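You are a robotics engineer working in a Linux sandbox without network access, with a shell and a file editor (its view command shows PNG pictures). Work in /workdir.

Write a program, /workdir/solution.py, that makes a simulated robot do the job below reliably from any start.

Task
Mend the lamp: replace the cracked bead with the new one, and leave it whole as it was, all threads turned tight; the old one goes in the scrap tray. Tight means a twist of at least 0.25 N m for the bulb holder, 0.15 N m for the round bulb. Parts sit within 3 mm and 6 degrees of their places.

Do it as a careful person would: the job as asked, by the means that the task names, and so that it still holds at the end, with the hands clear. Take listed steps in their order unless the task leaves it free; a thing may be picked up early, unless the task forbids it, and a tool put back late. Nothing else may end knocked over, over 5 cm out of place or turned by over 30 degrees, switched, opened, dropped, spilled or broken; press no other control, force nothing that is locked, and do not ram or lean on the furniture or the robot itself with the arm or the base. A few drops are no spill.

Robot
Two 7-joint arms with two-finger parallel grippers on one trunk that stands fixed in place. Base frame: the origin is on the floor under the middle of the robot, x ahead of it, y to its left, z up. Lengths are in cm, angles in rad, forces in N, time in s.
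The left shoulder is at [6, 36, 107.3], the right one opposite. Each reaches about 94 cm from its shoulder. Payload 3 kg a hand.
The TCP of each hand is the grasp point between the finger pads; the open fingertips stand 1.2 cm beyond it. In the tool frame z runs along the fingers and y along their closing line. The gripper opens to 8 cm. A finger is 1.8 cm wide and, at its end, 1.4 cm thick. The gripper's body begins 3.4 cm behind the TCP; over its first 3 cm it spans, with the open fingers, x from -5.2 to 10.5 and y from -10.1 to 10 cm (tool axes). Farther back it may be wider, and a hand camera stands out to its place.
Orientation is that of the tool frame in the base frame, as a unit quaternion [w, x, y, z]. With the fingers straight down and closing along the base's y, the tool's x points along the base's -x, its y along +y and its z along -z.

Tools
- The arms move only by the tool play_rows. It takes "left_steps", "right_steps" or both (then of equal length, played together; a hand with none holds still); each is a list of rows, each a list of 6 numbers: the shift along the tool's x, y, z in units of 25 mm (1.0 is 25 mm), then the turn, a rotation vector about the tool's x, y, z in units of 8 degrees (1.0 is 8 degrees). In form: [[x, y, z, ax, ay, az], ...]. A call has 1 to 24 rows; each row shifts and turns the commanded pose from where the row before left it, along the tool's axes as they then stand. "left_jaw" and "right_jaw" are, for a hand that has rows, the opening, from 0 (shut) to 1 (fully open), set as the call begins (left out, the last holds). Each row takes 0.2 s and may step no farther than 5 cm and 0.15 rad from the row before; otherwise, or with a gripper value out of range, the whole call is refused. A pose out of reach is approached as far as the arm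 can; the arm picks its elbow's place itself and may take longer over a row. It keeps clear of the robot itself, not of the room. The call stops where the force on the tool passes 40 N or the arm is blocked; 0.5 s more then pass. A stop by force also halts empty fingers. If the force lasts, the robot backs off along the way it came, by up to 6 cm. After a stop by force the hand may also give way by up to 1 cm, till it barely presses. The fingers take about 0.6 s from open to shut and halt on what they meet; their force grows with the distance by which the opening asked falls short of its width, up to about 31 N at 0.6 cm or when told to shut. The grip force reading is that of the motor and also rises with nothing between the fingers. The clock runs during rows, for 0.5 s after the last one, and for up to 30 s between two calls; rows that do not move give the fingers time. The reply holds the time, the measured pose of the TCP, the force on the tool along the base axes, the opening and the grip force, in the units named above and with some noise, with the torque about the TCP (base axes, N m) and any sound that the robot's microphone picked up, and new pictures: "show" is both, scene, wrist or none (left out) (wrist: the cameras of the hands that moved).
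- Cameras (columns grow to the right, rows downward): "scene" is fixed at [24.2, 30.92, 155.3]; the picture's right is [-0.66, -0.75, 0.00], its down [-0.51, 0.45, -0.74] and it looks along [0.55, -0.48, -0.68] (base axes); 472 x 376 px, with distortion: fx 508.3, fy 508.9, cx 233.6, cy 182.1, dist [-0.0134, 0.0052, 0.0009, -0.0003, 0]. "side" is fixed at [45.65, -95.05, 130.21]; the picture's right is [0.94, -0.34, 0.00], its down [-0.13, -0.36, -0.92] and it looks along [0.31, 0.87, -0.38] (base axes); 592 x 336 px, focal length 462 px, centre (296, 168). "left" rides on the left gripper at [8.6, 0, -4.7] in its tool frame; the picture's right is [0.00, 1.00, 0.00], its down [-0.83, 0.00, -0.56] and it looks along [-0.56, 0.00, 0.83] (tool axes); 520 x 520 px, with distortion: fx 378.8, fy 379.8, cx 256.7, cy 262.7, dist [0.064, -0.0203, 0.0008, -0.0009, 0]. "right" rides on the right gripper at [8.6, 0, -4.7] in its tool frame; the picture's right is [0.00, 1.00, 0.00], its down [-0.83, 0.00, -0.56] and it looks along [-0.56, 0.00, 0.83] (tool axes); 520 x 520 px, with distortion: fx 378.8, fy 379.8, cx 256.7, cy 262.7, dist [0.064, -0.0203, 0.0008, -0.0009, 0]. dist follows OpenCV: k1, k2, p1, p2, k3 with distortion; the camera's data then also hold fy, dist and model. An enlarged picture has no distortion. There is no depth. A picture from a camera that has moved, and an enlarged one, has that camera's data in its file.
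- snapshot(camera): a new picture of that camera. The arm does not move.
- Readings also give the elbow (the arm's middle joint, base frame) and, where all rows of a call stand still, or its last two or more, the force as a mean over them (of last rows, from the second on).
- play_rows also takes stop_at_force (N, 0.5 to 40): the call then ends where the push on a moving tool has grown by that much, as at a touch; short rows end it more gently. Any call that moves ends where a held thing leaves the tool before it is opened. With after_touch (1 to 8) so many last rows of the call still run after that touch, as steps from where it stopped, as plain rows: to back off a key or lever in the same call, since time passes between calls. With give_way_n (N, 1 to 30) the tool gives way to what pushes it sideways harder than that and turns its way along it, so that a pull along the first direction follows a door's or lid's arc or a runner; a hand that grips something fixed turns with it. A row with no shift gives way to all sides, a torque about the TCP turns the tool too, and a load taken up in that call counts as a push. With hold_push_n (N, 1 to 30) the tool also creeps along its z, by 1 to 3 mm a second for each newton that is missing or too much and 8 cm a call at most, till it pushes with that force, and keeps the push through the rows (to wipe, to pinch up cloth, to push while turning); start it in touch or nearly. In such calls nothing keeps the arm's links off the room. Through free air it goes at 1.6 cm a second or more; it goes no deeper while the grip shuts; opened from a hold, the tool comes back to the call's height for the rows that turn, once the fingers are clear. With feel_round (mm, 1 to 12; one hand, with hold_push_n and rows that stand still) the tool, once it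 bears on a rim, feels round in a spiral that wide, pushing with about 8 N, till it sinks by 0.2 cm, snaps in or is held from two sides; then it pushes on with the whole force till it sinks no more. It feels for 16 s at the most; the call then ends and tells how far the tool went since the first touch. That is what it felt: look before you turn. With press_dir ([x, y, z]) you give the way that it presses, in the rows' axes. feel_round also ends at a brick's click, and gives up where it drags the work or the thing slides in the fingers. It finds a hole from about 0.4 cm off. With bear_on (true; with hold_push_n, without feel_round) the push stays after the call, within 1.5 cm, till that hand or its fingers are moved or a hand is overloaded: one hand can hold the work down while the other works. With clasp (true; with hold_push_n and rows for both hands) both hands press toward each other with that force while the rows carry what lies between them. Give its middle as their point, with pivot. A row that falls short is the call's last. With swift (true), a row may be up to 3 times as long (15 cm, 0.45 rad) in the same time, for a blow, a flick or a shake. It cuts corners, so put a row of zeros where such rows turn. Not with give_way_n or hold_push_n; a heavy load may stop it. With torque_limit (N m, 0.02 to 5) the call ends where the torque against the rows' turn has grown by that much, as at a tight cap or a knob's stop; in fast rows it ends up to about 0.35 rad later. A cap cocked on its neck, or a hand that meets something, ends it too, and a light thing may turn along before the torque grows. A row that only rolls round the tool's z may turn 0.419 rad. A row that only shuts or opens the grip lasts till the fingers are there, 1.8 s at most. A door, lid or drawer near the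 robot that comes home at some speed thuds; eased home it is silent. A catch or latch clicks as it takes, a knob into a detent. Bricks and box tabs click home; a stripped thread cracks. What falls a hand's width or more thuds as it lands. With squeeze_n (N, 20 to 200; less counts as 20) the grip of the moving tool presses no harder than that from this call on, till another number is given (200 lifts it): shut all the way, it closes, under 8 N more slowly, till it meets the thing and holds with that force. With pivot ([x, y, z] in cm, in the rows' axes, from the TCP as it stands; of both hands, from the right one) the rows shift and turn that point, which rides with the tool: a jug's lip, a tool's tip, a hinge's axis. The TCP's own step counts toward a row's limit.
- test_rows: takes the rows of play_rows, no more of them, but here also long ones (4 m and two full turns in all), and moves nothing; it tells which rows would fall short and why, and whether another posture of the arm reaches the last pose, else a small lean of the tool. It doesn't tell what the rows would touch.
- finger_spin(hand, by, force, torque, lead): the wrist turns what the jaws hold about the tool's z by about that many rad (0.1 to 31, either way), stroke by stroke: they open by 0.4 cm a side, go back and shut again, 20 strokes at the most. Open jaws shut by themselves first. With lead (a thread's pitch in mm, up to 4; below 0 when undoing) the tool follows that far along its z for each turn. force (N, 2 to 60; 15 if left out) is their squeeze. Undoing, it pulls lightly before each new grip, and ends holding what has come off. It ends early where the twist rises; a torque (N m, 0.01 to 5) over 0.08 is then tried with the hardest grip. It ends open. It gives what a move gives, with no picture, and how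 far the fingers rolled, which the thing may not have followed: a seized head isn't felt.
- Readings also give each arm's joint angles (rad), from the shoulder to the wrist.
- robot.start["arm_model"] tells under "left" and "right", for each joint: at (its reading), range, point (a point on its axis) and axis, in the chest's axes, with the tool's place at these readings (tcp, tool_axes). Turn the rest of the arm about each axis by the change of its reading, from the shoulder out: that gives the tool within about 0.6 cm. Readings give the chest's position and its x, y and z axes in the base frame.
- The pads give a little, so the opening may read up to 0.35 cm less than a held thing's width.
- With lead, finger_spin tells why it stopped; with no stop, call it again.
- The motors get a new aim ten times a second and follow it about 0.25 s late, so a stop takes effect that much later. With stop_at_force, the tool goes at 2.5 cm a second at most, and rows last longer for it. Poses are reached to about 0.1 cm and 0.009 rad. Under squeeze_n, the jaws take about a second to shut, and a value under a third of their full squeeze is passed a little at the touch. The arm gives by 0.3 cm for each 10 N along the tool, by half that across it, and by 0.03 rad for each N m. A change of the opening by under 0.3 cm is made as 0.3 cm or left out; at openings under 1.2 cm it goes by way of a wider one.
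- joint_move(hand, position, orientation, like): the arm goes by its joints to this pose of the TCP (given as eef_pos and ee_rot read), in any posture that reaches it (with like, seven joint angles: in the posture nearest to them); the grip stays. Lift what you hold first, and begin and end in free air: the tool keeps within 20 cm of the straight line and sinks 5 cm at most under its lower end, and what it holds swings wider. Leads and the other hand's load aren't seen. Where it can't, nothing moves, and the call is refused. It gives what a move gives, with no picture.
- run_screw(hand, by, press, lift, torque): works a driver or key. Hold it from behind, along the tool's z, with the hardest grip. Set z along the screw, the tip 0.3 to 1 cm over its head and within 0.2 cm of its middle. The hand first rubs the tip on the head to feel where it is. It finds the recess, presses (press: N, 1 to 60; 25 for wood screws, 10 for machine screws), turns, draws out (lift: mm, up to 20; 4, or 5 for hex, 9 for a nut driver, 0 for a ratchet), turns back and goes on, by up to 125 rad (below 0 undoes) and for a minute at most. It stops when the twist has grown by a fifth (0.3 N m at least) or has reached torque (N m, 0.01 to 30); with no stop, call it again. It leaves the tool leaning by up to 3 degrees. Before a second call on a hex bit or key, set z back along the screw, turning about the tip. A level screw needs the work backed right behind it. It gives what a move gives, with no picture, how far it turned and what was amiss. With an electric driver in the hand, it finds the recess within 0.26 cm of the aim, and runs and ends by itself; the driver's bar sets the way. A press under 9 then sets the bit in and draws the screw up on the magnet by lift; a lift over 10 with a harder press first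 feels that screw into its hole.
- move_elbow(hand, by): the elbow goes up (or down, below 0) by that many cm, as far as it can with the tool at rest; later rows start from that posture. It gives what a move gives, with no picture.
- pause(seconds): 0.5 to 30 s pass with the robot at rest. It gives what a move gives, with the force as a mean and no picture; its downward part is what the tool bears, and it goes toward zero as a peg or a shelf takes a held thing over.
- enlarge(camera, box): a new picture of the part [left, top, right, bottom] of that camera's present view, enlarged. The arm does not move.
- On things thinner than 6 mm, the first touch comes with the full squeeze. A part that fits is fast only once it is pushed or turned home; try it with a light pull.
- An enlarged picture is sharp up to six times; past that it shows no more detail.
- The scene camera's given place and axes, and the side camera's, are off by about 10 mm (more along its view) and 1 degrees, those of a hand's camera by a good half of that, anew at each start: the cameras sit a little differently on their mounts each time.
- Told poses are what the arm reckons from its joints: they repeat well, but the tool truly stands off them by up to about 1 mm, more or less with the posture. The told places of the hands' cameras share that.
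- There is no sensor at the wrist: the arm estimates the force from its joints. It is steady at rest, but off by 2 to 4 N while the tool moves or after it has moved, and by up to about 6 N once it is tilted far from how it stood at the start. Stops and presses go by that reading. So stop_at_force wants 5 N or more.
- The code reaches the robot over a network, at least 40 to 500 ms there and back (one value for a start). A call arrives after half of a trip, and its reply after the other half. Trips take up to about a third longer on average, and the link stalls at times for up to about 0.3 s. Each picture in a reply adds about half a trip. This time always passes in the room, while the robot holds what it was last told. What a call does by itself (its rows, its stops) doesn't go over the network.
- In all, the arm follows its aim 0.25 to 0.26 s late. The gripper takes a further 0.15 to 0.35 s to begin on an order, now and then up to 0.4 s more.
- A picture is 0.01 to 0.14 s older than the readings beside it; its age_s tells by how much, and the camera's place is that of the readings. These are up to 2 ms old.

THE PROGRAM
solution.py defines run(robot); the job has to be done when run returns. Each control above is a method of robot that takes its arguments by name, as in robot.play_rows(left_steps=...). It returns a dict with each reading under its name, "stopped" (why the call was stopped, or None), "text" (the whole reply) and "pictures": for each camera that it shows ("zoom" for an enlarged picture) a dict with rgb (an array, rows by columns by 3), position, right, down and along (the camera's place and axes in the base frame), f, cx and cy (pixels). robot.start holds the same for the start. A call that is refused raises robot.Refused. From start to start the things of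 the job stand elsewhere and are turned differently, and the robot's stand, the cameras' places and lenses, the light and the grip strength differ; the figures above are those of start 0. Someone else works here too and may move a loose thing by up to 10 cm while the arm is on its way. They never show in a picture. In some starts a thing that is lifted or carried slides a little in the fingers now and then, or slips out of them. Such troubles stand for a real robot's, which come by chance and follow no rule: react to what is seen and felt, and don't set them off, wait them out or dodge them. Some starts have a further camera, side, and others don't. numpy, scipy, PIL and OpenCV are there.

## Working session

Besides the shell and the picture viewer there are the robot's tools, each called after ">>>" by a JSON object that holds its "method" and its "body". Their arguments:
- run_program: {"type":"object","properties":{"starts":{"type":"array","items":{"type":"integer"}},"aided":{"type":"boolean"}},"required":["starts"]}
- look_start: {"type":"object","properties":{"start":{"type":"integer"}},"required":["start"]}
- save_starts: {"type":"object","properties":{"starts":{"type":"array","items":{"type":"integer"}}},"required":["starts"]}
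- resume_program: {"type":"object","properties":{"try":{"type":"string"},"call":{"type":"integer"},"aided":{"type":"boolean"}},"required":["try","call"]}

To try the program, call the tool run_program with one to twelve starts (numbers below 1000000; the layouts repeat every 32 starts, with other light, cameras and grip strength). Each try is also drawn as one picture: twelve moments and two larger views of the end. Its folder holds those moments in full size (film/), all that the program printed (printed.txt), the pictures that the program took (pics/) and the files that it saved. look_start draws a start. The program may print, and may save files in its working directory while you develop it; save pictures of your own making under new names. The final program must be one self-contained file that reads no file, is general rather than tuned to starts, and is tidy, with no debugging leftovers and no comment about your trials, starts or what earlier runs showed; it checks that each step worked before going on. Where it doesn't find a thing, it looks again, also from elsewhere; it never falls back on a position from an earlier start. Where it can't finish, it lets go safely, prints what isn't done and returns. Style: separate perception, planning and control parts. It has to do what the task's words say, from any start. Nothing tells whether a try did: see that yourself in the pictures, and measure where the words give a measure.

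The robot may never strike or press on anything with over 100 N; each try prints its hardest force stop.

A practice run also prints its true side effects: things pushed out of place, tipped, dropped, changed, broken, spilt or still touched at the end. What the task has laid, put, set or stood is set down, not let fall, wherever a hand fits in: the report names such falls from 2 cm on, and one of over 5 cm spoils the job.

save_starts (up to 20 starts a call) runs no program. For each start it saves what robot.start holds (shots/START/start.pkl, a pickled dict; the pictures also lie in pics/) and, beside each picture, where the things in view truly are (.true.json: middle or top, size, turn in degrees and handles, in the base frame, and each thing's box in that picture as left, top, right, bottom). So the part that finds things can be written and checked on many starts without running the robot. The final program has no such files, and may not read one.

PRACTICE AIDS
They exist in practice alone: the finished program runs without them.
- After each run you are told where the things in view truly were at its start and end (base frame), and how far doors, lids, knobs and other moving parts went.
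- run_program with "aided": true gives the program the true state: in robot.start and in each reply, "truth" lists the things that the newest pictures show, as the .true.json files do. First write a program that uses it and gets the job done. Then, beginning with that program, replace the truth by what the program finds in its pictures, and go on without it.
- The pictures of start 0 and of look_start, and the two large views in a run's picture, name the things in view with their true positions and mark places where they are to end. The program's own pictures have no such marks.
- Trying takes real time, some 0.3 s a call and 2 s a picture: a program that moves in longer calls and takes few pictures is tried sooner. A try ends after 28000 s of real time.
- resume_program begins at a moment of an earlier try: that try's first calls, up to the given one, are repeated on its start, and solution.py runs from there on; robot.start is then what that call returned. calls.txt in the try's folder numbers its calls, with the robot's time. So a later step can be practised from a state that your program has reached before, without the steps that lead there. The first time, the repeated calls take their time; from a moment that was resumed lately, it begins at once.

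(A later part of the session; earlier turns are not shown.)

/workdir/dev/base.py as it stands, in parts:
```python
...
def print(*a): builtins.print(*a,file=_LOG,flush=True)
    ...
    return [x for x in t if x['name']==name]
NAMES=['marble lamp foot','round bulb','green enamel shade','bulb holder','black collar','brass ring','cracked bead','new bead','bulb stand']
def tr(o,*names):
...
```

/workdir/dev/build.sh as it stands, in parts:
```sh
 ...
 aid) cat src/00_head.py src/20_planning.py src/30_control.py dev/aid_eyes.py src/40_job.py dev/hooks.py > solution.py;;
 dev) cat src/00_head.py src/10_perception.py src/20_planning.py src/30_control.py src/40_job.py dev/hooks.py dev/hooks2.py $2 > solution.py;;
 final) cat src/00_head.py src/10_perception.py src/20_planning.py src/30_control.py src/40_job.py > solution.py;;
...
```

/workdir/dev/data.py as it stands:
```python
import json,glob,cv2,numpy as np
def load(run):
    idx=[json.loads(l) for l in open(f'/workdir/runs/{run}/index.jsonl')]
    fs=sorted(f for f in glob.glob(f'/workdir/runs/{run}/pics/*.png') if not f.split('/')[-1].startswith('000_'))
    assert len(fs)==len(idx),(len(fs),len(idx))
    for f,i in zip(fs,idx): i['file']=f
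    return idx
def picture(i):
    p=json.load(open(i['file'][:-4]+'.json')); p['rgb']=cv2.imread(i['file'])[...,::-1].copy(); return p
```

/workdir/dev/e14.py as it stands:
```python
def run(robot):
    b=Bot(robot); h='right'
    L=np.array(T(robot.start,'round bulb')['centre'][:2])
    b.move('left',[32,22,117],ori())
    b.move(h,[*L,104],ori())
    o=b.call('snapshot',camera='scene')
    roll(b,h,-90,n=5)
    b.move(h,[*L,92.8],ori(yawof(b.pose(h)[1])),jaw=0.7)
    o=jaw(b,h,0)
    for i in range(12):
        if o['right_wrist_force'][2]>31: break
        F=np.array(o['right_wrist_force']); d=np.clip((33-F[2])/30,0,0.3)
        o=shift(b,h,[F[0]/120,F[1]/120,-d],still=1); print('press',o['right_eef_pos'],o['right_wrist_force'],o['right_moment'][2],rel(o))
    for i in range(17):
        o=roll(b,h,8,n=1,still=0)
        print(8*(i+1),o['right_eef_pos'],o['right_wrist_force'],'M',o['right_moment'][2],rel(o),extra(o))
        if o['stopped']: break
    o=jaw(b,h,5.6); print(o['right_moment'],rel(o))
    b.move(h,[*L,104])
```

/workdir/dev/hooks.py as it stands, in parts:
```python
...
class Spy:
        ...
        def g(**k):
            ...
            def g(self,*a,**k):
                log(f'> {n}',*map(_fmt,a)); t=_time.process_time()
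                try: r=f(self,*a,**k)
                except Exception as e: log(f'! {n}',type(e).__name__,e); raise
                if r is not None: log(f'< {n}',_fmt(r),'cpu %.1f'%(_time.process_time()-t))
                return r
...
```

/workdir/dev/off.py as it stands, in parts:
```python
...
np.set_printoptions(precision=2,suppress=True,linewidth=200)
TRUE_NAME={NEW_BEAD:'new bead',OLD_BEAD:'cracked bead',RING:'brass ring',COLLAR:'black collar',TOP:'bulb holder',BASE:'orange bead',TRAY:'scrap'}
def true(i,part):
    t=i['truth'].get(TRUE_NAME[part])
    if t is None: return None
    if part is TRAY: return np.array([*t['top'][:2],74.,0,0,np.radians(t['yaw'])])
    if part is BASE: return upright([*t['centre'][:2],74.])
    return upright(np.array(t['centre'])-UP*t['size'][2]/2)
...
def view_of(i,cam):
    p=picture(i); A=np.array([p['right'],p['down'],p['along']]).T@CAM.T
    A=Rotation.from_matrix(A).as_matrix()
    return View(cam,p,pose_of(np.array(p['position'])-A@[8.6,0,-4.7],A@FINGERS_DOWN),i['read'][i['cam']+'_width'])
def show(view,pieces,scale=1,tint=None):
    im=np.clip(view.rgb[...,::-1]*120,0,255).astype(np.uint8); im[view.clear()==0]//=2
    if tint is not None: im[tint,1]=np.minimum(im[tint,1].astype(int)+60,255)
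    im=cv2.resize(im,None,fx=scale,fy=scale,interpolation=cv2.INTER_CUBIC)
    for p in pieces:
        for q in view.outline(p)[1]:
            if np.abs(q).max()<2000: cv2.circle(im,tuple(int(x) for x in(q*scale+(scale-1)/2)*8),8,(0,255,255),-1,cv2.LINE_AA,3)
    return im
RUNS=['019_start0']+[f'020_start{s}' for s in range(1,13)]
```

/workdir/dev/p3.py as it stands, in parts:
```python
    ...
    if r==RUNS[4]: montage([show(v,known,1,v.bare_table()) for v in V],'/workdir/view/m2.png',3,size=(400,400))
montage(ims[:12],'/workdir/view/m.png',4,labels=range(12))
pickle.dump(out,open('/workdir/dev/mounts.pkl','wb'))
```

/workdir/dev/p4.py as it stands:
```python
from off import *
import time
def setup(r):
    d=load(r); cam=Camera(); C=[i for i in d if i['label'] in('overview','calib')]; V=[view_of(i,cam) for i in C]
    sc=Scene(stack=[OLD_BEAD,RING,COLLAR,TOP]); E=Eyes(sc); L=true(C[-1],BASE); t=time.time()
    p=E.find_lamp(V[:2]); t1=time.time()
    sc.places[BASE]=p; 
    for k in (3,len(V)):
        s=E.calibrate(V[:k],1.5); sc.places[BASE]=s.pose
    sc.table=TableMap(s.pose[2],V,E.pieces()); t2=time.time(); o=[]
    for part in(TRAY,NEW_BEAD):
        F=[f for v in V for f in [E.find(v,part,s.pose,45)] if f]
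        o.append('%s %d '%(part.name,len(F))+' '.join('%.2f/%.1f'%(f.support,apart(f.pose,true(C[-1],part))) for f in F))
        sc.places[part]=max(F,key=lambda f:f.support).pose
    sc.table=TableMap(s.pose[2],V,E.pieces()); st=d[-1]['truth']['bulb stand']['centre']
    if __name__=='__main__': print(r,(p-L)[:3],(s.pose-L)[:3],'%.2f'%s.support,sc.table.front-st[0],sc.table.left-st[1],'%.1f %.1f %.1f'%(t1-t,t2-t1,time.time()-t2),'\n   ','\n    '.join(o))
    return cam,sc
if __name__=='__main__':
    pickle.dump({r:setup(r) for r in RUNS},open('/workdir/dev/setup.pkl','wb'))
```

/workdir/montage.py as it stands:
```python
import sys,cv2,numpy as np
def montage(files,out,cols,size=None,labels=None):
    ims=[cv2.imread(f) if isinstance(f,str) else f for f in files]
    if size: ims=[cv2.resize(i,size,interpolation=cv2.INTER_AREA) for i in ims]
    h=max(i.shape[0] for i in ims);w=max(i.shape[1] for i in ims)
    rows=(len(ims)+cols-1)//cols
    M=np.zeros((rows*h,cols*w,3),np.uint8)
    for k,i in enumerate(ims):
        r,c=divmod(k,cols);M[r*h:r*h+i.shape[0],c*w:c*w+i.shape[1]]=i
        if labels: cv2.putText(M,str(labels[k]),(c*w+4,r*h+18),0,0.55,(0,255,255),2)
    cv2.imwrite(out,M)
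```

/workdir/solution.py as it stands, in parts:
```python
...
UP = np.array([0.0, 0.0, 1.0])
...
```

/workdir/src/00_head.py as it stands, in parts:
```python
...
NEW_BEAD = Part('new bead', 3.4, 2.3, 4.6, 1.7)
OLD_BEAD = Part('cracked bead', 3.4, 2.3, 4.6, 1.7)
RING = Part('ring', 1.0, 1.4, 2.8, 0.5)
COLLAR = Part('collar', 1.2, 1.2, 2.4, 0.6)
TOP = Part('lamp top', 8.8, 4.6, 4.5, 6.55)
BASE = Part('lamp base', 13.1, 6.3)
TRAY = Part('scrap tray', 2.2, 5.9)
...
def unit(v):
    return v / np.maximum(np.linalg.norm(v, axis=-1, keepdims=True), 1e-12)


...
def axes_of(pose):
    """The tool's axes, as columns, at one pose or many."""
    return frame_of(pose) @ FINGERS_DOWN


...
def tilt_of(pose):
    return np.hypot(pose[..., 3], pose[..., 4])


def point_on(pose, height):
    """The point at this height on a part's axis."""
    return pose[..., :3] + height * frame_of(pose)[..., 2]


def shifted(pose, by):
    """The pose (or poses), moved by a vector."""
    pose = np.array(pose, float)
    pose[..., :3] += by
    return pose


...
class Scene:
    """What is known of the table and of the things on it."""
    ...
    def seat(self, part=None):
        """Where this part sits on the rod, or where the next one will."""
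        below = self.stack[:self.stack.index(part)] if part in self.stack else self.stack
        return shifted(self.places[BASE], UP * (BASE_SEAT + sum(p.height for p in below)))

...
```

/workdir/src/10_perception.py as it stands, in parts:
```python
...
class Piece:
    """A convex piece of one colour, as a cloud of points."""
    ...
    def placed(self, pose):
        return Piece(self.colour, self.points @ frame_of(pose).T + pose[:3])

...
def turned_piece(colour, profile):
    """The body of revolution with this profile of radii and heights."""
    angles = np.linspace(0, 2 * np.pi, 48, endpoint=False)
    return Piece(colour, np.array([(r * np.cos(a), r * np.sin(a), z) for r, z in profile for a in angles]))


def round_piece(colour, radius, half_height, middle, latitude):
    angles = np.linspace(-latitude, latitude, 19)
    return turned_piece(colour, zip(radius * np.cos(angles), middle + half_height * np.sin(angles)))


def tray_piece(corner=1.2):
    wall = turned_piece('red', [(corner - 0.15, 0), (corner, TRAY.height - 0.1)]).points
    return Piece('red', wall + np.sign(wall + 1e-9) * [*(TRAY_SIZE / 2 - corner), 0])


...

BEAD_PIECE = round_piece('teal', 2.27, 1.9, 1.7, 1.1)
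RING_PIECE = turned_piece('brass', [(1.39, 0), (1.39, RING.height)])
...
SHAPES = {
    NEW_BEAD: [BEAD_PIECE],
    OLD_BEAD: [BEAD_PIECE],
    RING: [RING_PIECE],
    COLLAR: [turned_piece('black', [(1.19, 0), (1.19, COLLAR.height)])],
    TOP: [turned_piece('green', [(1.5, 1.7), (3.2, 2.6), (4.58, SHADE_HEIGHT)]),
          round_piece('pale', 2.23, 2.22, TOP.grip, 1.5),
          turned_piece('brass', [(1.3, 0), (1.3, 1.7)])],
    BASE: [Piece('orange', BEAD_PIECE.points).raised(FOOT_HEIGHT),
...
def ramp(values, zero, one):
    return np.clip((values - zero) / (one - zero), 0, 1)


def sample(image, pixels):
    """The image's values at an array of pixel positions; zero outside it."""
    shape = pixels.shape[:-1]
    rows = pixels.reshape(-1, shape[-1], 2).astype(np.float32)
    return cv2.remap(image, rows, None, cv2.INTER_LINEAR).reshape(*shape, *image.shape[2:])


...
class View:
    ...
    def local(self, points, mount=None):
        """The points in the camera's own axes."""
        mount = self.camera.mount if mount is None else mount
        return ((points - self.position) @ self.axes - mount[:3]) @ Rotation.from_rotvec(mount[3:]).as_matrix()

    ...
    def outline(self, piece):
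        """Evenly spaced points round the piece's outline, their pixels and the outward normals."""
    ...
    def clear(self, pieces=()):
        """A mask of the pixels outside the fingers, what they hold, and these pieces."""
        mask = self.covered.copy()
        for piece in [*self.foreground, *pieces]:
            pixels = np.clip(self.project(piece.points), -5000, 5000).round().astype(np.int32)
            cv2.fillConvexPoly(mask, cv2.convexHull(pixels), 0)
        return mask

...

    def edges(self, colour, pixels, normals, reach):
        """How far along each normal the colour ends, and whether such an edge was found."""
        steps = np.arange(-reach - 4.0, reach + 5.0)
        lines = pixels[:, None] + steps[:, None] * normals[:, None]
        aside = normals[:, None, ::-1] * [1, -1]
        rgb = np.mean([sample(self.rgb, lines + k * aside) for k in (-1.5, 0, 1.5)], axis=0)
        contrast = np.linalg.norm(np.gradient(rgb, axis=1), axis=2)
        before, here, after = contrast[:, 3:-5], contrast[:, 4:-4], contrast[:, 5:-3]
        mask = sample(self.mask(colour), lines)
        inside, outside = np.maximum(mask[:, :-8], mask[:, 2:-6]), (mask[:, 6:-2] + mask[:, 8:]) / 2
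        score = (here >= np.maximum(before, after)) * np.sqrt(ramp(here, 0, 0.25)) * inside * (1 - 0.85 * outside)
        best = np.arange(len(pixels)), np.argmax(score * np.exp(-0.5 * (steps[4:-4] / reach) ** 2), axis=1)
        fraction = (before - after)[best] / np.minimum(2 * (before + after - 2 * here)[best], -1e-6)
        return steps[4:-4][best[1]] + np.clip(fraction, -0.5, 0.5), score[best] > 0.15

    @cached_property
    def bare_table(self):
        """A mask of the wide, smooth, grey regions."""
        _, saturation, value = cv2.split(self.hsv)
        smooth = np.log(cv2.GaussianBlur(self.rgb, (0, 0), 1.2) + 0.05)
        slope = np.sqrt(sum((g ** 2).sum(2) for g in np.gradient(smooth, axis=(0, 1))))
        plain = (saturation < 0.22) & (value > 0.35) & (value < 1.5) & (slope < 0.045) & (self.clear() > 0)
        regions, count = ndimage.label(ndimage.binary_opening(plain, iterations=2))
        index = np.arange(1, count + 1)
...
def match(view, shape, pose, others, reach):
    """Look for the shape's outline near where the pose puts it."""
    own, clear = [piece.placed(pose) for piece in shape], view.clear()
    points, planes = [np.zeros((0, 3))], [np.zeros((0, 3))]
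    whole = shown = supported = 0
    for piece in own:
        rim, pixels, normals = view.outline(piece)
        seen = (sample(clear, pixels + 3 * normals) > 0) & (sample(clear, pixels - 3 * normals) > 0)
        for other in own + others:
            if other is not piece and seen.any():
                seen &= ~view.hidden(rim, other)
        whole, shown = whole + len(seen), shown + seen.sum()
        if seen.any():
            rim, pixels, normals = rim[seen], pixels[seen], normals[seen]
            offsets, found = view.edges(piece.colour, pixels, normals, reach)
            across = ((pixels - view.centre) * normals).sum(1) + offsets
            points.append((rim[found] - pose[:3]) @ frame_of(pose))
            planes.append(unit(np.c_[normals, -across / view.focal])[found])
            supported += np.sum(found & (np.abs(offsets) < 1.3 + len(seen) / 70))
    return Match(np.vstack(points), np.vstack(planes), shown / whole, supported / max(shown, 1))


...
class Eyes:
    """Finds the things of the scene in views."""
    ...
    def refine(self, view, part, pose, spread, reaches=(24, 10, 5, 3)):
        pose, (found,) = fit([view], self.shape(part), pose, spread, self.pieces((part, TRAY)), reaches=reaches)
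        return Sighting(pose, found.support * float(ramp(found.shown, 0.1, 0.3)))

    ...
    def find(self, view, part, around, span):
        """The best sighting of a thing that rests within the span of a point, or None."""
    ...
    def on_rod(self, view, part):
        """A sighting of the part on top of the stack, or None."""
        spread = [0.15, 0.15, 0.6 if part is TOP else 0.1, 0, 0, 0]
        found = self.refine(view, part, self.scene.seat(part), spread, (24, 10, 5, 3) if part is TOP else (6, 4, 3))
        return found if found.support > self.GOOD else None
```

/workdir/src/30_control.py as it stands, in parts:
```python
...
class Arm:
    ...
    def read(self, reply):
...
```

```bash
cd /workdir && cat > dev/p5.py <<'E'
from off import *
import copy
S=pickle.load(open('/workdir/dev/setup.pkl','rb')); PARTS={p.name:p for p in TRUE_NAME}
def scene_at(i,sc0,off):
    sc=Scene(table=sc0.table); L=shifted(true(i,BASE),off); sc.places[BASE]=L; held=PARTS[i['label'][5:]] if i['label'].startswith('held') else None
    for p in(OLD_BEAD,NEW_BEAD,RING,COLLAR,TOP,TRAY):
        t=true(i,p)
        if t is None or p is held: continue
        t=shifted(t,off)
        if p is not TRAY and np.linalg.norm((t-sc.seat())[:3])<.6: sc.stack.append(p)
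        elif t[2]<77: sc.places[p]=t
    return sc,held
if __name__=='__main__':
  R={}
  for r in RUNS:
    d=load(r); cam,sc0=S[r]; off=(sc0.places[BASE]-true(d[8],BASE))[:3]
    for k,i in enumerate(d):
        if i['cam']!='right' or not i['label'].startswith(('held','locate')): continue
        sc,held=scene_at(i,sc0,off); E=Eyes(sc); v=view_of(i,cam); A=axes_of(v.tool)
        tcp=v.tool[:3]
        for p in(OLD_BEAD,NEW_BEAD,RING,COLLAR,TOP):
            t=true(i,p)
            if p is not held and t is not None and np.linalg.norm(point_on(t,p.grip)-tcp)<2 : v.foreground+=[q.placed(t) for q in SHAPES[p]]
        if held:
            T=shifted(true(i,held),off); f=E.refine(v,held,shifted(T,[0,0,.3]),[.3,.3,.5,.05,.05,0])
            R.setdefault(i['label'],[]).append([*(A.T@(point_on(f.pose,held.grip)-point_on(T,held.grip))),*(A.T@(point_on(f.pose,held.grip)-tcp))[:2],np.degrees(tilt_of(f.pose)),f.support,int(r[9:]),k])
        else:
            p=PARTS[i['label'][7:]]; T=shifted(true(i,p),off)
            f=E.refine(v,p,shifted(T,[.2,.2,0]),[.5,.5,.12,0,0,0]) if p is BASE else E.find(v,p,T,4)
            if f is None: print('MISS',r,k,i['label']); continue
            R.setdefault(i['label'],[]).append([*(A.T@(f.pose-T)[:3]),0,0,np.degrees(tilt_of(f.pose)),f.support,int(r[9:]),k])
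            if p is BASE and sc.stack:
                q=sc.stack[-1]; g=E.on_rod(v,q); T=shifted(true(i,q),off)
                if g is None: print('NOT ON ROD',r,k,q.name)
                else: R.setdefault('rod '+q.name,[]).append([*(A.T@(g.pose-T)[:3]),0,0,0,g.support,int(r[9:]),k])
  for k,a in R.items():
    a=np.array(a); print(f'{k:22}',len(a),'med',np.median(a[:,:7],0),'sd',a[:,:6].std(0),'minsup %.2f'%a[:,6].min())
    for b in a[(np.abs(a[:,:3]-np.median(a[:,:3],0)).max(1)>.25)|(a[:,6]<.65)][:5]: print('       ',b)
E
cd dev && time python p5.py
```

```text
MISS 020_start4 25 locate new bead
MISS 020_start6 24 locate scrap tray
MISS 020_start10 24 locate scrap tray
NOT ON ROD 020_start12 41 collar
locate lamp base       78 med [-0.03  0.    0.08  0.    0.    0.    0.85] sd [0.04 0.03 0.04 0.   0.   0.  ] minsup 0.67
rod lamp top           13 med [ 0.   -0.   -0.01  0.    0.    0.    0.89] sd [0.02 0.02 0.02 0.   0.   0.  ] minsup 0.78
held lamp top          39 med [-0.02 -0.01  0.   -0.   -0.03  0.91  0.69] sd [0.13 0.08 0.18 0.12 0.04 0.84] minsup 0.59
        [-0.34 -0.13  0.03 -0.27 -0.03  2.94  0.79  0.   10.  ]
        [-0.35 -0.01 -0.04 -0.28 -0.03  3.32  0.66  0.   11.  ]
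        [ 0.21  0.08 -0.72  0.34 -0.08  3.26  0.75  1.   10.  ]
        [ 0.19  0.02 -0.65  0.23  0.03  2.89  0.75  2.   10.  ]
        [-0.12  0.01  0.25 -0.08 -0.06  1.36  0.63  6.   10.  ]
locate lamp top        19 med [ 0.01 -0.01 -0.01  0.    0.    0.    0.9 ] sd [0.05 0.06 0.03 0.   0.   0.  ] minsup 0.83
rod collar             18 med [0.01 0.01 0.04 0.   0.   0.   0.97] sd [0.05 0.04 0.02 0.   0.   0.  ] minsup 0.56
        [ 0.08 -0.02 -0.    0.    0.    0.    0.58  2.   39.  ]
        [ 0.05  0.1   0.02  0.    0.    0.    0.56 10.   39.  ]
held collar            38 med [ 0.02  0.01  0.06  0.05 -0.01  0.29  0.82] sd [0.06 0.04 0.07 0.08 0.01 0.54] minsup 0.47
        [-0.02 -0.    0.07  0.09 -0.    0.37  0.59  2.   36.  ]
        [ 0.03  0.   -0.03  0.11 -0.01  0.55  0.53  5.   15.  ]
        [ 0.08 -0.   -0.01  0.03 -0.02  0.31  0.47  6.   36.  ]
        [ 0.32  0.04 -0.31  0.45 -0.02  3.49  0.74  7.   14.  ]
        [ 0.02  0.04 -0.1   0.27 -0.01  0.4   0.5   7.   44.  ]
locate collar          19 med [-0.01 -0.01  0.06  0.    0.    0.    1.  ] sd [0.04 0.06 0.02 0.   0.   0.  ] minsup 0.91
rod ring               19 med [0.01 0.   0.04 0.   0.   0.   0.9 ] sd [0.04 0.05 0.02 0.   0.   0.  ] minsup 0.58
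        [ 0.09  0.02  0.02  0.    0.    0.    0.59  4.   39.  ]
        [-0.02  0.02  0.01  0.    0.    0.    0.58  7.   43.  ]
        [ 0.02  0.07  0.04  0.    0.    0.    0.65 10.   35.  ]
held ring              37 med [ 0.01  0.01  0.05  0.06 -0.01  0.29  0.98] sd [0.04 0.04 0.03 0.05 0.01 0.18] minsup 0.70
locate ring            19 med [0.02 0.02 0.03 0.   0.   0.   0.98] sd [0.04 0.03 0.01 0.   0.   0.  ] minsup 0.94
rod cracked bead       11 med [0.01 0.   0.03 0.   0.   0.   0.77] sd [0.04 0.03 0.04 0.   0.   0.  ] minsup 0.58
        [ 0.02  0.07  0.01  0.    0.    0.    0.58  4.   21.  ]
        [-0.08  0.02  0.03  0.    0.    0.    0.59 11.   21.  ]
held cracked bead      18 med [-0.1  -0.03  0.34 -0.05 -0.03  2.17  0.62] sd [0.12 0.06 0.14 0.12 0.05 1.66] minsup 0.27
        [-0.12 -0.11  0.37  0.01 -0.11  1.03  0.48  0.   23.  ]
        [-0.02  0.07  0.08  0.01 -0.03  0.58  0.68  4.   22.  ]
        [ 0.06 -0.01  0.17 -0.04 -0.04  1.06  0.61  4.   23.  ]
        [-0.25 -0.1   0.53 -0.3  -0.1   3.41  0.6   5.   22.  ]
        [-0.09  0.08  0.34 -0.1  -0.01  1.31  0.6   5.   23.  ]
locate scrap tray      6 med [-0.06 -0.    0.14  0.    0.    0.    0.83] sd [0.77 0.38 0.5  0.   0.   0.  ] minsup 0.58
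        [-0.27  0.05  0.19  0.    0.    0.    0.64  0.   24.  ]
        [-2.14 -1.01  1.46  0.    0.    0.    0.58  8.   24.  ]
locate new bead        16 med [ 0.04 -0.01 -0.05  0.    0.    0.    0.92] sd [0.09 0.03 0.07 0.   0.   0.  ] minsup 0.71
held new bead          24 med [-0.12  0.01  0.28 -0.07 -0.02  2.49  0.66] sd [0.14 0.07 0.21 0.15 0.05 1.44] minsup 0.32
        [-0.24  0.02  0.38 -0.1   0.01  4.11  0.64  2.   28.  ]
        [-0.32 -0.1   0.29 -0.4  -0.06  1.99  0.32  4.   26.  ]
        [-0.05  0.11  0.1  -0.09  0.13  0.35  0.56  4.   27.  ]
        [ 0.06  0.02 -0.05  0.17  0.    0.81  0.86  4.   30.  ]
        [-0.21 -0.01  0.4  -0.24 -0.08  2.34  0.59  5.   28.  ]
rod new bead           7 med [-0.01  0.   -0.02  0.    0.    0.    1.  ] sd [0.07 0.05 0.02 0.   0.   0.  ] minsup 0.98
locate cracked bead    1 med [ 0.05 -0.01  0.03  0.    0.    0.    0.79] sd [0. 0. 0. 0. 0. 0.] minsup 0.79
real	0m23.282s
user	0m23.302s
sys	0m0.702s
```

```bash
cd /workdir && cat > dev/p6.py <<'E'
from p5 import *
rows=[]; ims=[]
for r in RUNS:
    d=load(r); cam,sc0=S[r]; off=(sc0.places[BASE]-true(d[8],BASE))[:3]
    for k,i in enumerate(d):
        if i['cam']!='right' or i['label'] not in('held new bead','locate new bead','held cracked bead'): continue
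        part=OLD_BEAD if 'cracked' in i['label'] else NEW_BEAD
        if i['truth'][TRUE_NAME[part]]['tilt']>3: continue
        v=view_of(i,cam); v.foreground=[Piece('x',(p.points-p.points.mean(0))*.8+p.points.mean(0)) for p in v.foreground]; T=shifted(true(i,part),off)
        rim,px,no=v.outline(BEAD_PIECE.placed(T)); ok=sample(v.clear(),px+3*no)>0
        if not ok.any(): continue
        px,no=px[ok],no[ok]; o,f=v.edges('teal',px,no,8)
        n=unit(np.c_[no,-(((px-v.centre)*no).sum(1)+o)/v.focal])[f]
        h=-n@v.local(point_on(T,1.7)); nz=n@(v.local(v.position+UP)-v.local(v.position))
        rows.append(np.c_[np.degrees(np.arcsin(nz)),h,np.full(len(h),i['label'][0]=='h')])
        if i['label'][0]=='h' and len(ims)<6 and k%3==0: ims.append(show(v,[BEAD_PIECE.placed(T)],2)[620:,280:800])
o=np.vstack(rows)
for a in range(-80,60,5):
    n=np.array([np.cos(np.radians(a+2.5)),0,np.sin(np.radians(a+2.5))])
    print(a+2.5,'model %.2f'%((BEAD_PIECE.points-UP*1.7)@n).max(),*['| %4d %.2f'%(len(e),np.median(e) if len(e) else 0) for hh in(0,1) for e in [o[(o[:,0]>=a)&(o[:,0]<a+5)&(o[:,2]==hh),1]]])
montage(ims,'/workdir/view/m.png',3)
E
cd dev && python p6.py
```

```text
-77.5 model 1.88 |    0 0.00 |    0 0.00
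-72.5 model 1.92 |    0 0.00 |    5 1.82
-67.5 model 1.96 |    0 0.00 |   23 1.95
-62.5 model 1.98 |    0 0.00 |   27 1.99
-57.5 model 2.01 |    0 0.00 |   20 1.98
-52.5 model 2.04 |   45 2.05 |   17 2.08
-47.5 model 2.08 |   20 2.11 |   55 2.09
-42.5 model 2.11 |   14 2.15 |  162 2.15
-37.5 model 2.14 |   18 2.18 |  302 2.19
-32.5 model 2.17 |   35 2.19 |  155 2.23
-27.5 model 2.19 |   99 2.26 |  166 2.26
-22.5 model 2.22 |   79 2.26 |  132 2.26
-17.5 model 2.24 |   69 2.27 |  108 2.25
-12.5 model 2.25 |   57 2.27 |  127 2.25
-7.5 model 2.26 |   48 2.28 |   98 2.25
-2.5 model 2.27 |   50 2.28 |  107 2.26
2.5 model 2.27 |   63 2.29 |  107 2.27
7.5 model 2.26 |   51 2.29 |   92 2.30
12.5 model 2.25 |   58 2.27 |  113 2.24
17.5 model 2.24 |   64 2.23 |   96 2.18
22.5 model 2.22 |   49 2.21 |   96 2.16
27.5 model 2.19 |   53 2.19 |  120 2.19
32.5 model 2.17 |   58 2.17 |   94 2.16
37.5 model 2.14 |   74 2.14 |  114 2.09
42.5 model 2.11 |   98 2.06 |   67 2.01
47.5 model 2.08 |   41 2.07 |   31 1.93
52.5 model 2.04 |   31 2.02 |   22 1.93
57.5 model 2.01 |   12 1.92 |   22 1.83
```

View /workdir/view/m.png

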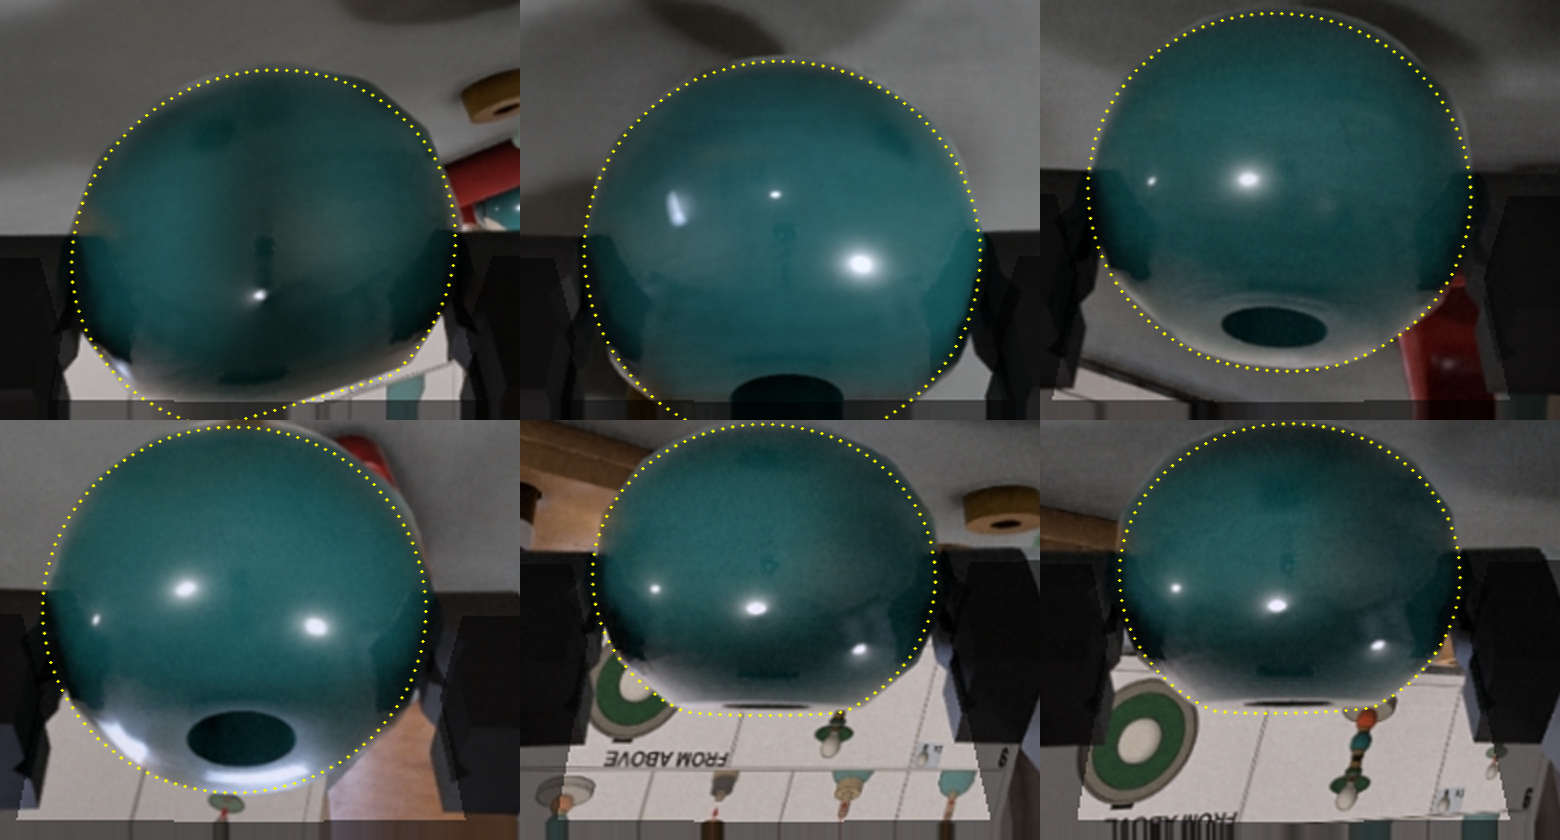

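```bash
cd /workdir && python - <<'E'
s=open('src/10_perception.py').read()
s=s.replace("BEAD_PIECE = round_piece('teal', 2.27, 1.9, 1.7, 1.1)","BEAD_PIECE = turned_piece('teal', [(1.1, 0), (2.02, 0.75), (2.29, 1.7), (2.02, 2.65), (1.1, 3.4)])")
open('src/10_perception.py','w').write(s)
s=open('dev/p5.py').read()
s=s.replace("f=E.refine(v,held,shifted(T,[0,0,.3]),[.3,.3,.5,.05,.05,0])","f=E.refine(v,held,shifted(T,[0.05,0,.4]),[.06,.06,.5,0,0,0] if held is TOP else [.15,.15,.5,0,0,0])")
s=s.replace("print('MISS',r,k,i['label']); continue","print('MISS',r,k,i['label']); IMS.append(show(v,[q.placed(T) for q in SHAPES[p]])); continue").replace("  R={}\n","  R={}; IMS=[]\n")
s=s.replace("            R.setdefault(i['label'],[]).append([*(A.T@(point_on","            if np.abs(f.pose-T)[:3].max()>.3 and len(IMS)<12: IMS.append(show(v,[q.placed(f.pose) for q in SHAPES[held]]))\n            R.setdefault(i['label'],[]).append([*(A.T@(point_on")
s+="  montage(IMS[:12],'/workdir/view/m.png',4,size=(400,400))\n"
open('dev/p5.py','w').write(s)
E
cd dev && python p4.py > /dev/null; python p5.py | grep -A4 -E "held|MISS|bead" | grep -v "^--" | head -50
```

```text
NOT ON ROD 020_start4 21 cracked bead
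MISS 020_start6 24 locate scrap tray
MISS 020_start10 24 locate scrap tray
NOT ON ROD 020_start12 41 collar
locate lamp base       78 med [-0.03  0.    0.08  0.    0.    0.    0.84] sd [0.04 0.03 0.04 0.   0.   0.  ] minsup 0.68
rod lamp top           13 med [ 0.   -0.   -0.01  0.    0.    0.    0.88] sd [0.02 0.02 0.02 0.   0.   0.  ] minsup 0.78
held lamp top          39 med [-0.02 -0.01 -0.01  0.01 -0.03  0.    0.68] sd [0.08 0.07 0.18 0.07 0.04 0.  ] minsup 0.50
        [-0.02 -0.1  -0.61  0.06  0.    0.    0.62  0.   10.  ]
        [-0.17  0.01 -0.39 -0.09 -0.02  0.    0.59  0.   11.  ]
        [ 0.1   0.05 -0.54  0.22 -0.11  0.    0.64  1.   10.  ]
        [ 0.15 -0.   -0.6   0.18  0.01  0.    0.68  2.   10.  ]
held collar            38 med [-0.01  0.01  0.07  0.02 -0.01  0.    0.82] sd [0.03 0.04 0.03 0.05 0.01 0.  ] minsup 0.51
        [-0.04 -0.01  0.09  0.07 -0.    0.    0.56  2.   36.  ]
        [-0.    0.04  0.09 -0.01 -0.01  0.    0.6   4.   40.  ]
        [-0.02  0.    0.03  0.06 -0.01  0.    0.53  5.   15.  ]
        [ 0.   -0.01  0.06 -0.04 -0.02  0.    0.52  6.   36.  ]
held ring              37 med [-0.    0.01  0.06  0.05 -0.    0.    0.98] sd [0.04 0.04 0.04 0.05 0.01 0.  ] minsup 0.71
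locate ring            19 med [0.02 0.02 0.03 0.   0.   0.   0.98] sd [0.04 0.03 0.01 0.   0.   0.  ] minsup 0.94
rod cracked bead       10 med [0.02 0.   0.05 0.   0.   0.   0.72] sd [0.04 0.02 0.04 0.   0.   0.  ] minsup 0.64
        [ 0.05 -0.02  0.01  0.    0.    0.    0.64  9.   21.  ]
held cracked bead      18 med [-0.07 -0.01  0.16 -0.04 -0.02  0.    0.52] sd [0.08 0.06 0.13 0.08 0.04 0.  ] minsup 0.28
        [ 0.07  0.04 -0.05  0.17  0.01  0.    0.49  0.   22.  ]
        [-0.17 -0.14  0.36 -0.05 -0.14  0.    0.52  0.   23.  ]
        [-0.15 -0.03  0.28 -0.14 -0.03  0.    0.51  2.   22.  ]
        [ 0.01 -0.04  0.24  0.01 -0.03  0.    0.57  2.   23.  ]
locate new bead        17 med [ 0.05 -0.   -0.03  0.    0.    0.    0.93] sd [0.07 0.03 0.05 0.   0.   0.  ] minsup 0.71
held new bead          24 med [-0.04  0.01  0.04 -0.03 -0.02  0.    0.57] sd [0.1  0.05 0.16 0.11 0.05 0.  ] minsup 0.26
        [-0.11  0.04  0.03 -0.02 -0.01  0.    0.59  0.   26.  ]
        [ 0.03  0.    0.04  0.03 -0.02  0.    0.53  0.   28.  ]
        [ 0.08 -0.04  0.02  0.16  0.01  0.    0.63  2.   26.  ]
        [-0.21 -0.04  0.24 -0.06 -0.05  0.    0.54  2.   28.  ]
rod new bead           7 med [-0.    0.   -0.    0.    0.    0.    0.96] sd [0.07 0.05 0.02 0.   0.   0.  ] minsup 0.90
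locate cracked bead    1 med [ 0.15 -0.   -0.03  0.    0.    0.    0.9 ] sd [0. 0. 0. 0. 0. 0.] minsup 0.90
```

View /workdir/view/m.png

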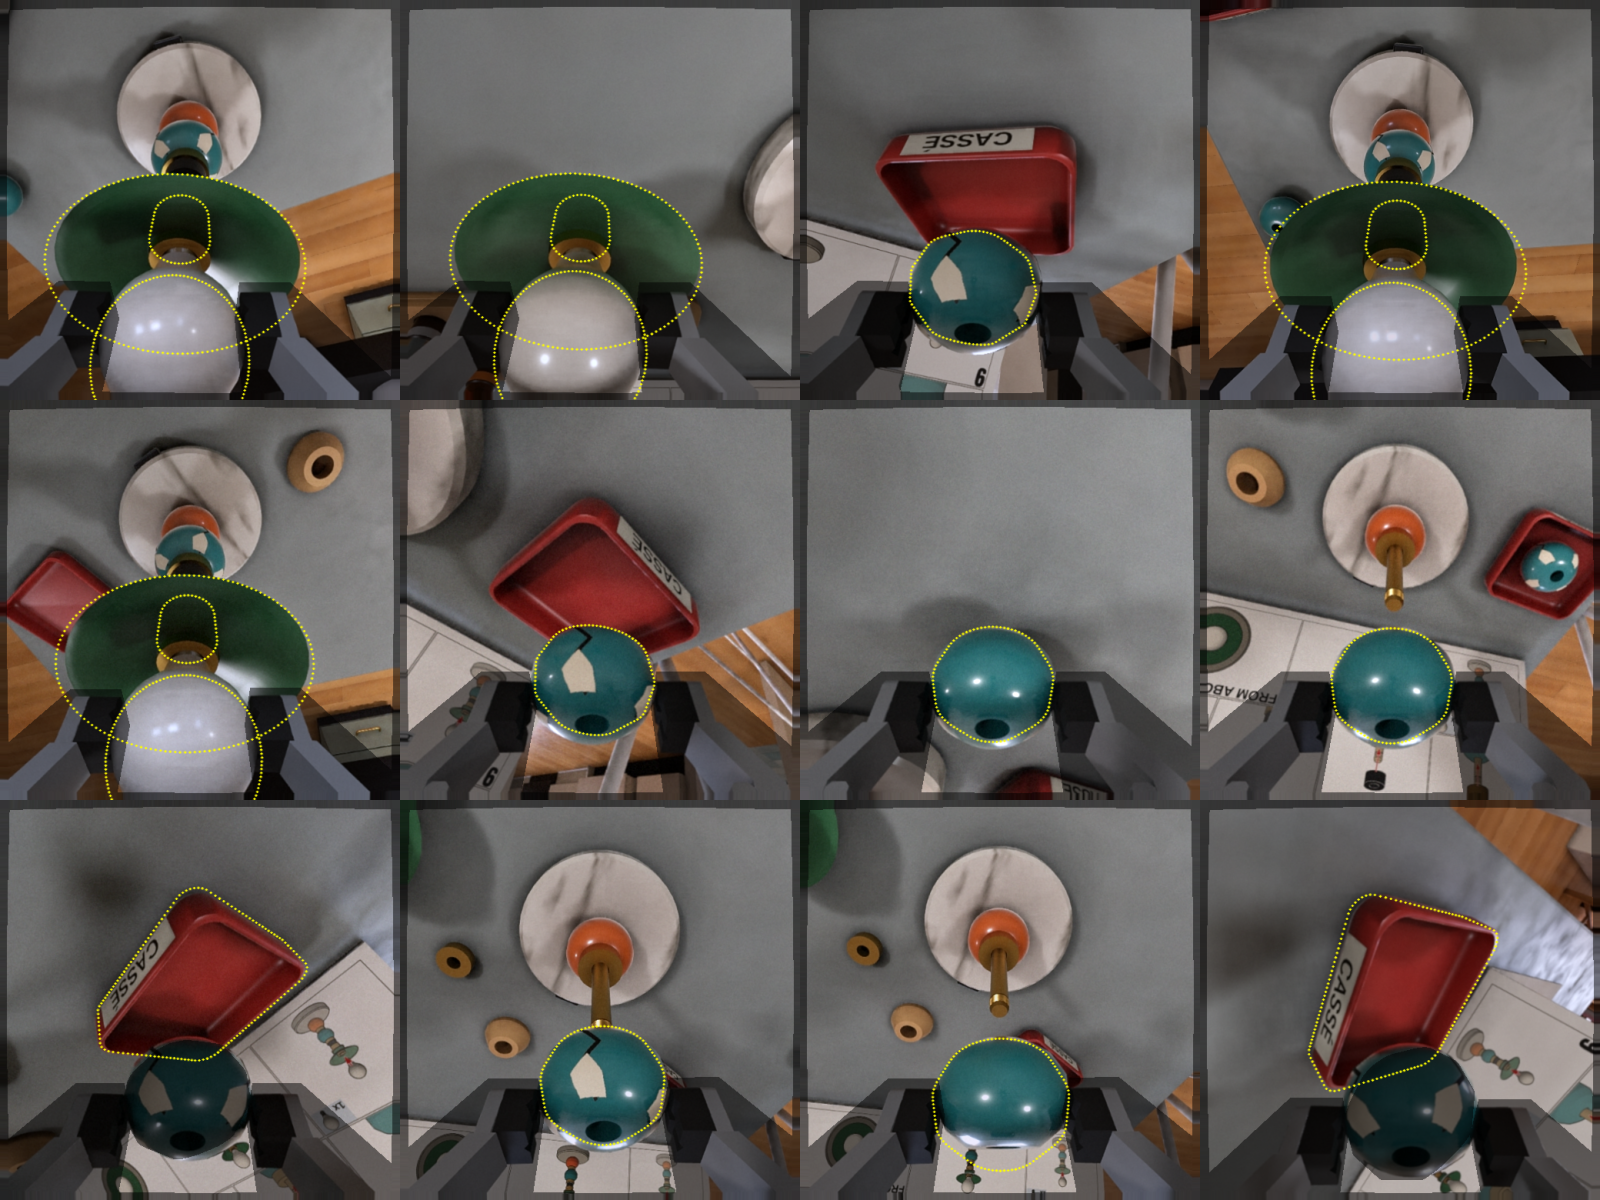

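```bash
cd /workdir && python - <<'E'
s=open('src/10_perception.py').read()
def rep(a,b):
    global s
    assert s.count(a)==1,(s.count(a),a); s=s.replace(a,b)
a=s.index('    def edges('); b=s.index('    @cached_property')
s=s[:a]+'''    def edges(self, colour, pixels, normals, reach, gloss):
        """How far along each normal the colour ends in a sharp edge, and whether one was found.

        Over the last few pixels, as many as gloss tells, a sheen may hide the colour.
        """
        steps = np.arange(-reach - gloss - 3, reach + 6)
        lines = pixels[:, None] + steps[:, None] * normals[:, None]
        aside = normals[:, None, ::-1] * [1, -1]
        rgb = np.mean([sample(self.rgb, lines + k * aside) for k in (-1.5, 0, 1.5)], axis=0)
        contrast = np.linalg.norm(np.gradient(rgb, axis=1), axis=2)
        mask = sample(self.mask(colour), lines)
        tried = np.flatnonzero(np.abs(steps) <= reach)
        before, here, after = (contrast[:, tried + k] for k in (-1, 0, 1))
        sharpness = (here >= np.maximum(before, after)) * (here - (contrast[:, tried - 3] + contrast[:, tried + 3]) / 2)
        inside = np.max([mask[:, tried - k] * (1 - 0.5 * k / (gloss + 3)) for k in range(2, gloss + 4)], axis=0)
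        outside = (mask[:, tried + 2] + mask[:, tried + 4]) / 2
        score = np.sqrt(ramp(sharpness, 0.01, 0.2)) * inside * (1 - 0.85 * outside)
        best = np.arange(len(pixels)), np.argmax(score * np.exp(-0.5 * (steps[tried] / reach) ** 2), axis=1)
        fraction = (before - after)[best] / np.minimum(2 * (before + after - 2 * here)[best], -1e-6)
        return steps[tried][best[1]] + np.clip(fraction, -0.5, 0.5), score[best] > 0.14

'''+s[b:]
rep("view.edges(piece.colour, pixels, normals, reach)","view.edges(piece.colour, pixels, normals, reach, len(seen) // 12)")
rep("[(corner - 0.15, 0), (corner, TRAY.height - 0.1)]","[(corner - 0.3, 0), (corner, TRAY.height - 0.1)]")
rep("[(1.3, 0), (1.3, 1.7)]","[(1.3, 0), (1.3, 1.2)]")
open('src/10_perception.py','w').write(s)
E
cat > dev/p7.py <<'E'
from p5 import *
ims=[]
for r,k in(('019_start0',10),('020_start1',10),('020_start2',10),('020_start6',10)):
    d=load(r); cam,sc0=S[r]; off=(sc0.places[BASE]-true(d[8],BASE))[:3]; i=d[k]
    print([(n,i['truth'][n]['centre'],i['truth'][n]['tilt']) for n in('bulb holder','green enamel shade','round bulb')])
    v=view_of(i,cam); T=shifted(true(i,TOP),off); im=show(v,[],2); print(v.tool,T)
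    for q in SHAPES[TOP]:
        rim,px,no=v.outline(q.placed(T)); o,f=v.edges(q.colour,px,no,16,11)
        for p,n,oo,ff in zip(px,no,o,f):
            cv2.circle(im,tuple((p*2).astype(int).tolist()),2,(0,255,255) if ff else (0,0,255),-1)
            if ff: cv2.line(im,tuple((p*2).astype(int).tolist()),tuple(((p+n*oo)*2).astype(int).tolist()),(255,0,255),1)
    ims.append(im[400:,60:960])
montage(ims,'/workdir/view/m.png',2)
E
cd dev && python p7.py
```

```text
[('bulb holder', [70.6, -19.6, 89.8], 3), ('green enamel shade', [70.5, -19.5, 91.0], 3), ('round bulb', [70.4, -19.5, 93.4], 3)]
[ 70.58 -19.63  94.74  -0.     0.     2.71] [ 70.61 -19.76  88.09   0.     0.     0.  ]
[('bulb holder', [68.5, 3.5, 89.7], 2), ('green enamel shade', [68.4, 3.5, 90.9], 2), ('round bulb', [68.4, 3.4, 93.3], 2)]
[68.33  3.37 94.71  0.02 -0.01  3.03] [68.47  3.52 87.98  0.    0.    0.  ]
[('bulb holder', [78.5, -6.9, 89.8], 1), ('green enamel shade', [78.4, -6.9, 91.0], 1), ('round bulb', [78.4, -6.9, 93.5], 1)]
[78.33 -6.74 94.82 -0.01  0.01  2.85] [78.36 -6.76 87.99  0.    0.    0.  ]
[('bulb holder', [73.8, -18.8, 89.9], 1), ('green enamel shade', [73.8, -18.8, 91.1], 1), ('round bulb', [73.8, -18.8, 93.5], 1)]
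[ 73.85 -18.8   94.85   0.01  -0.     2.71] [ 73.91 -18.76  88.23   0.     0.     0.  ]
```

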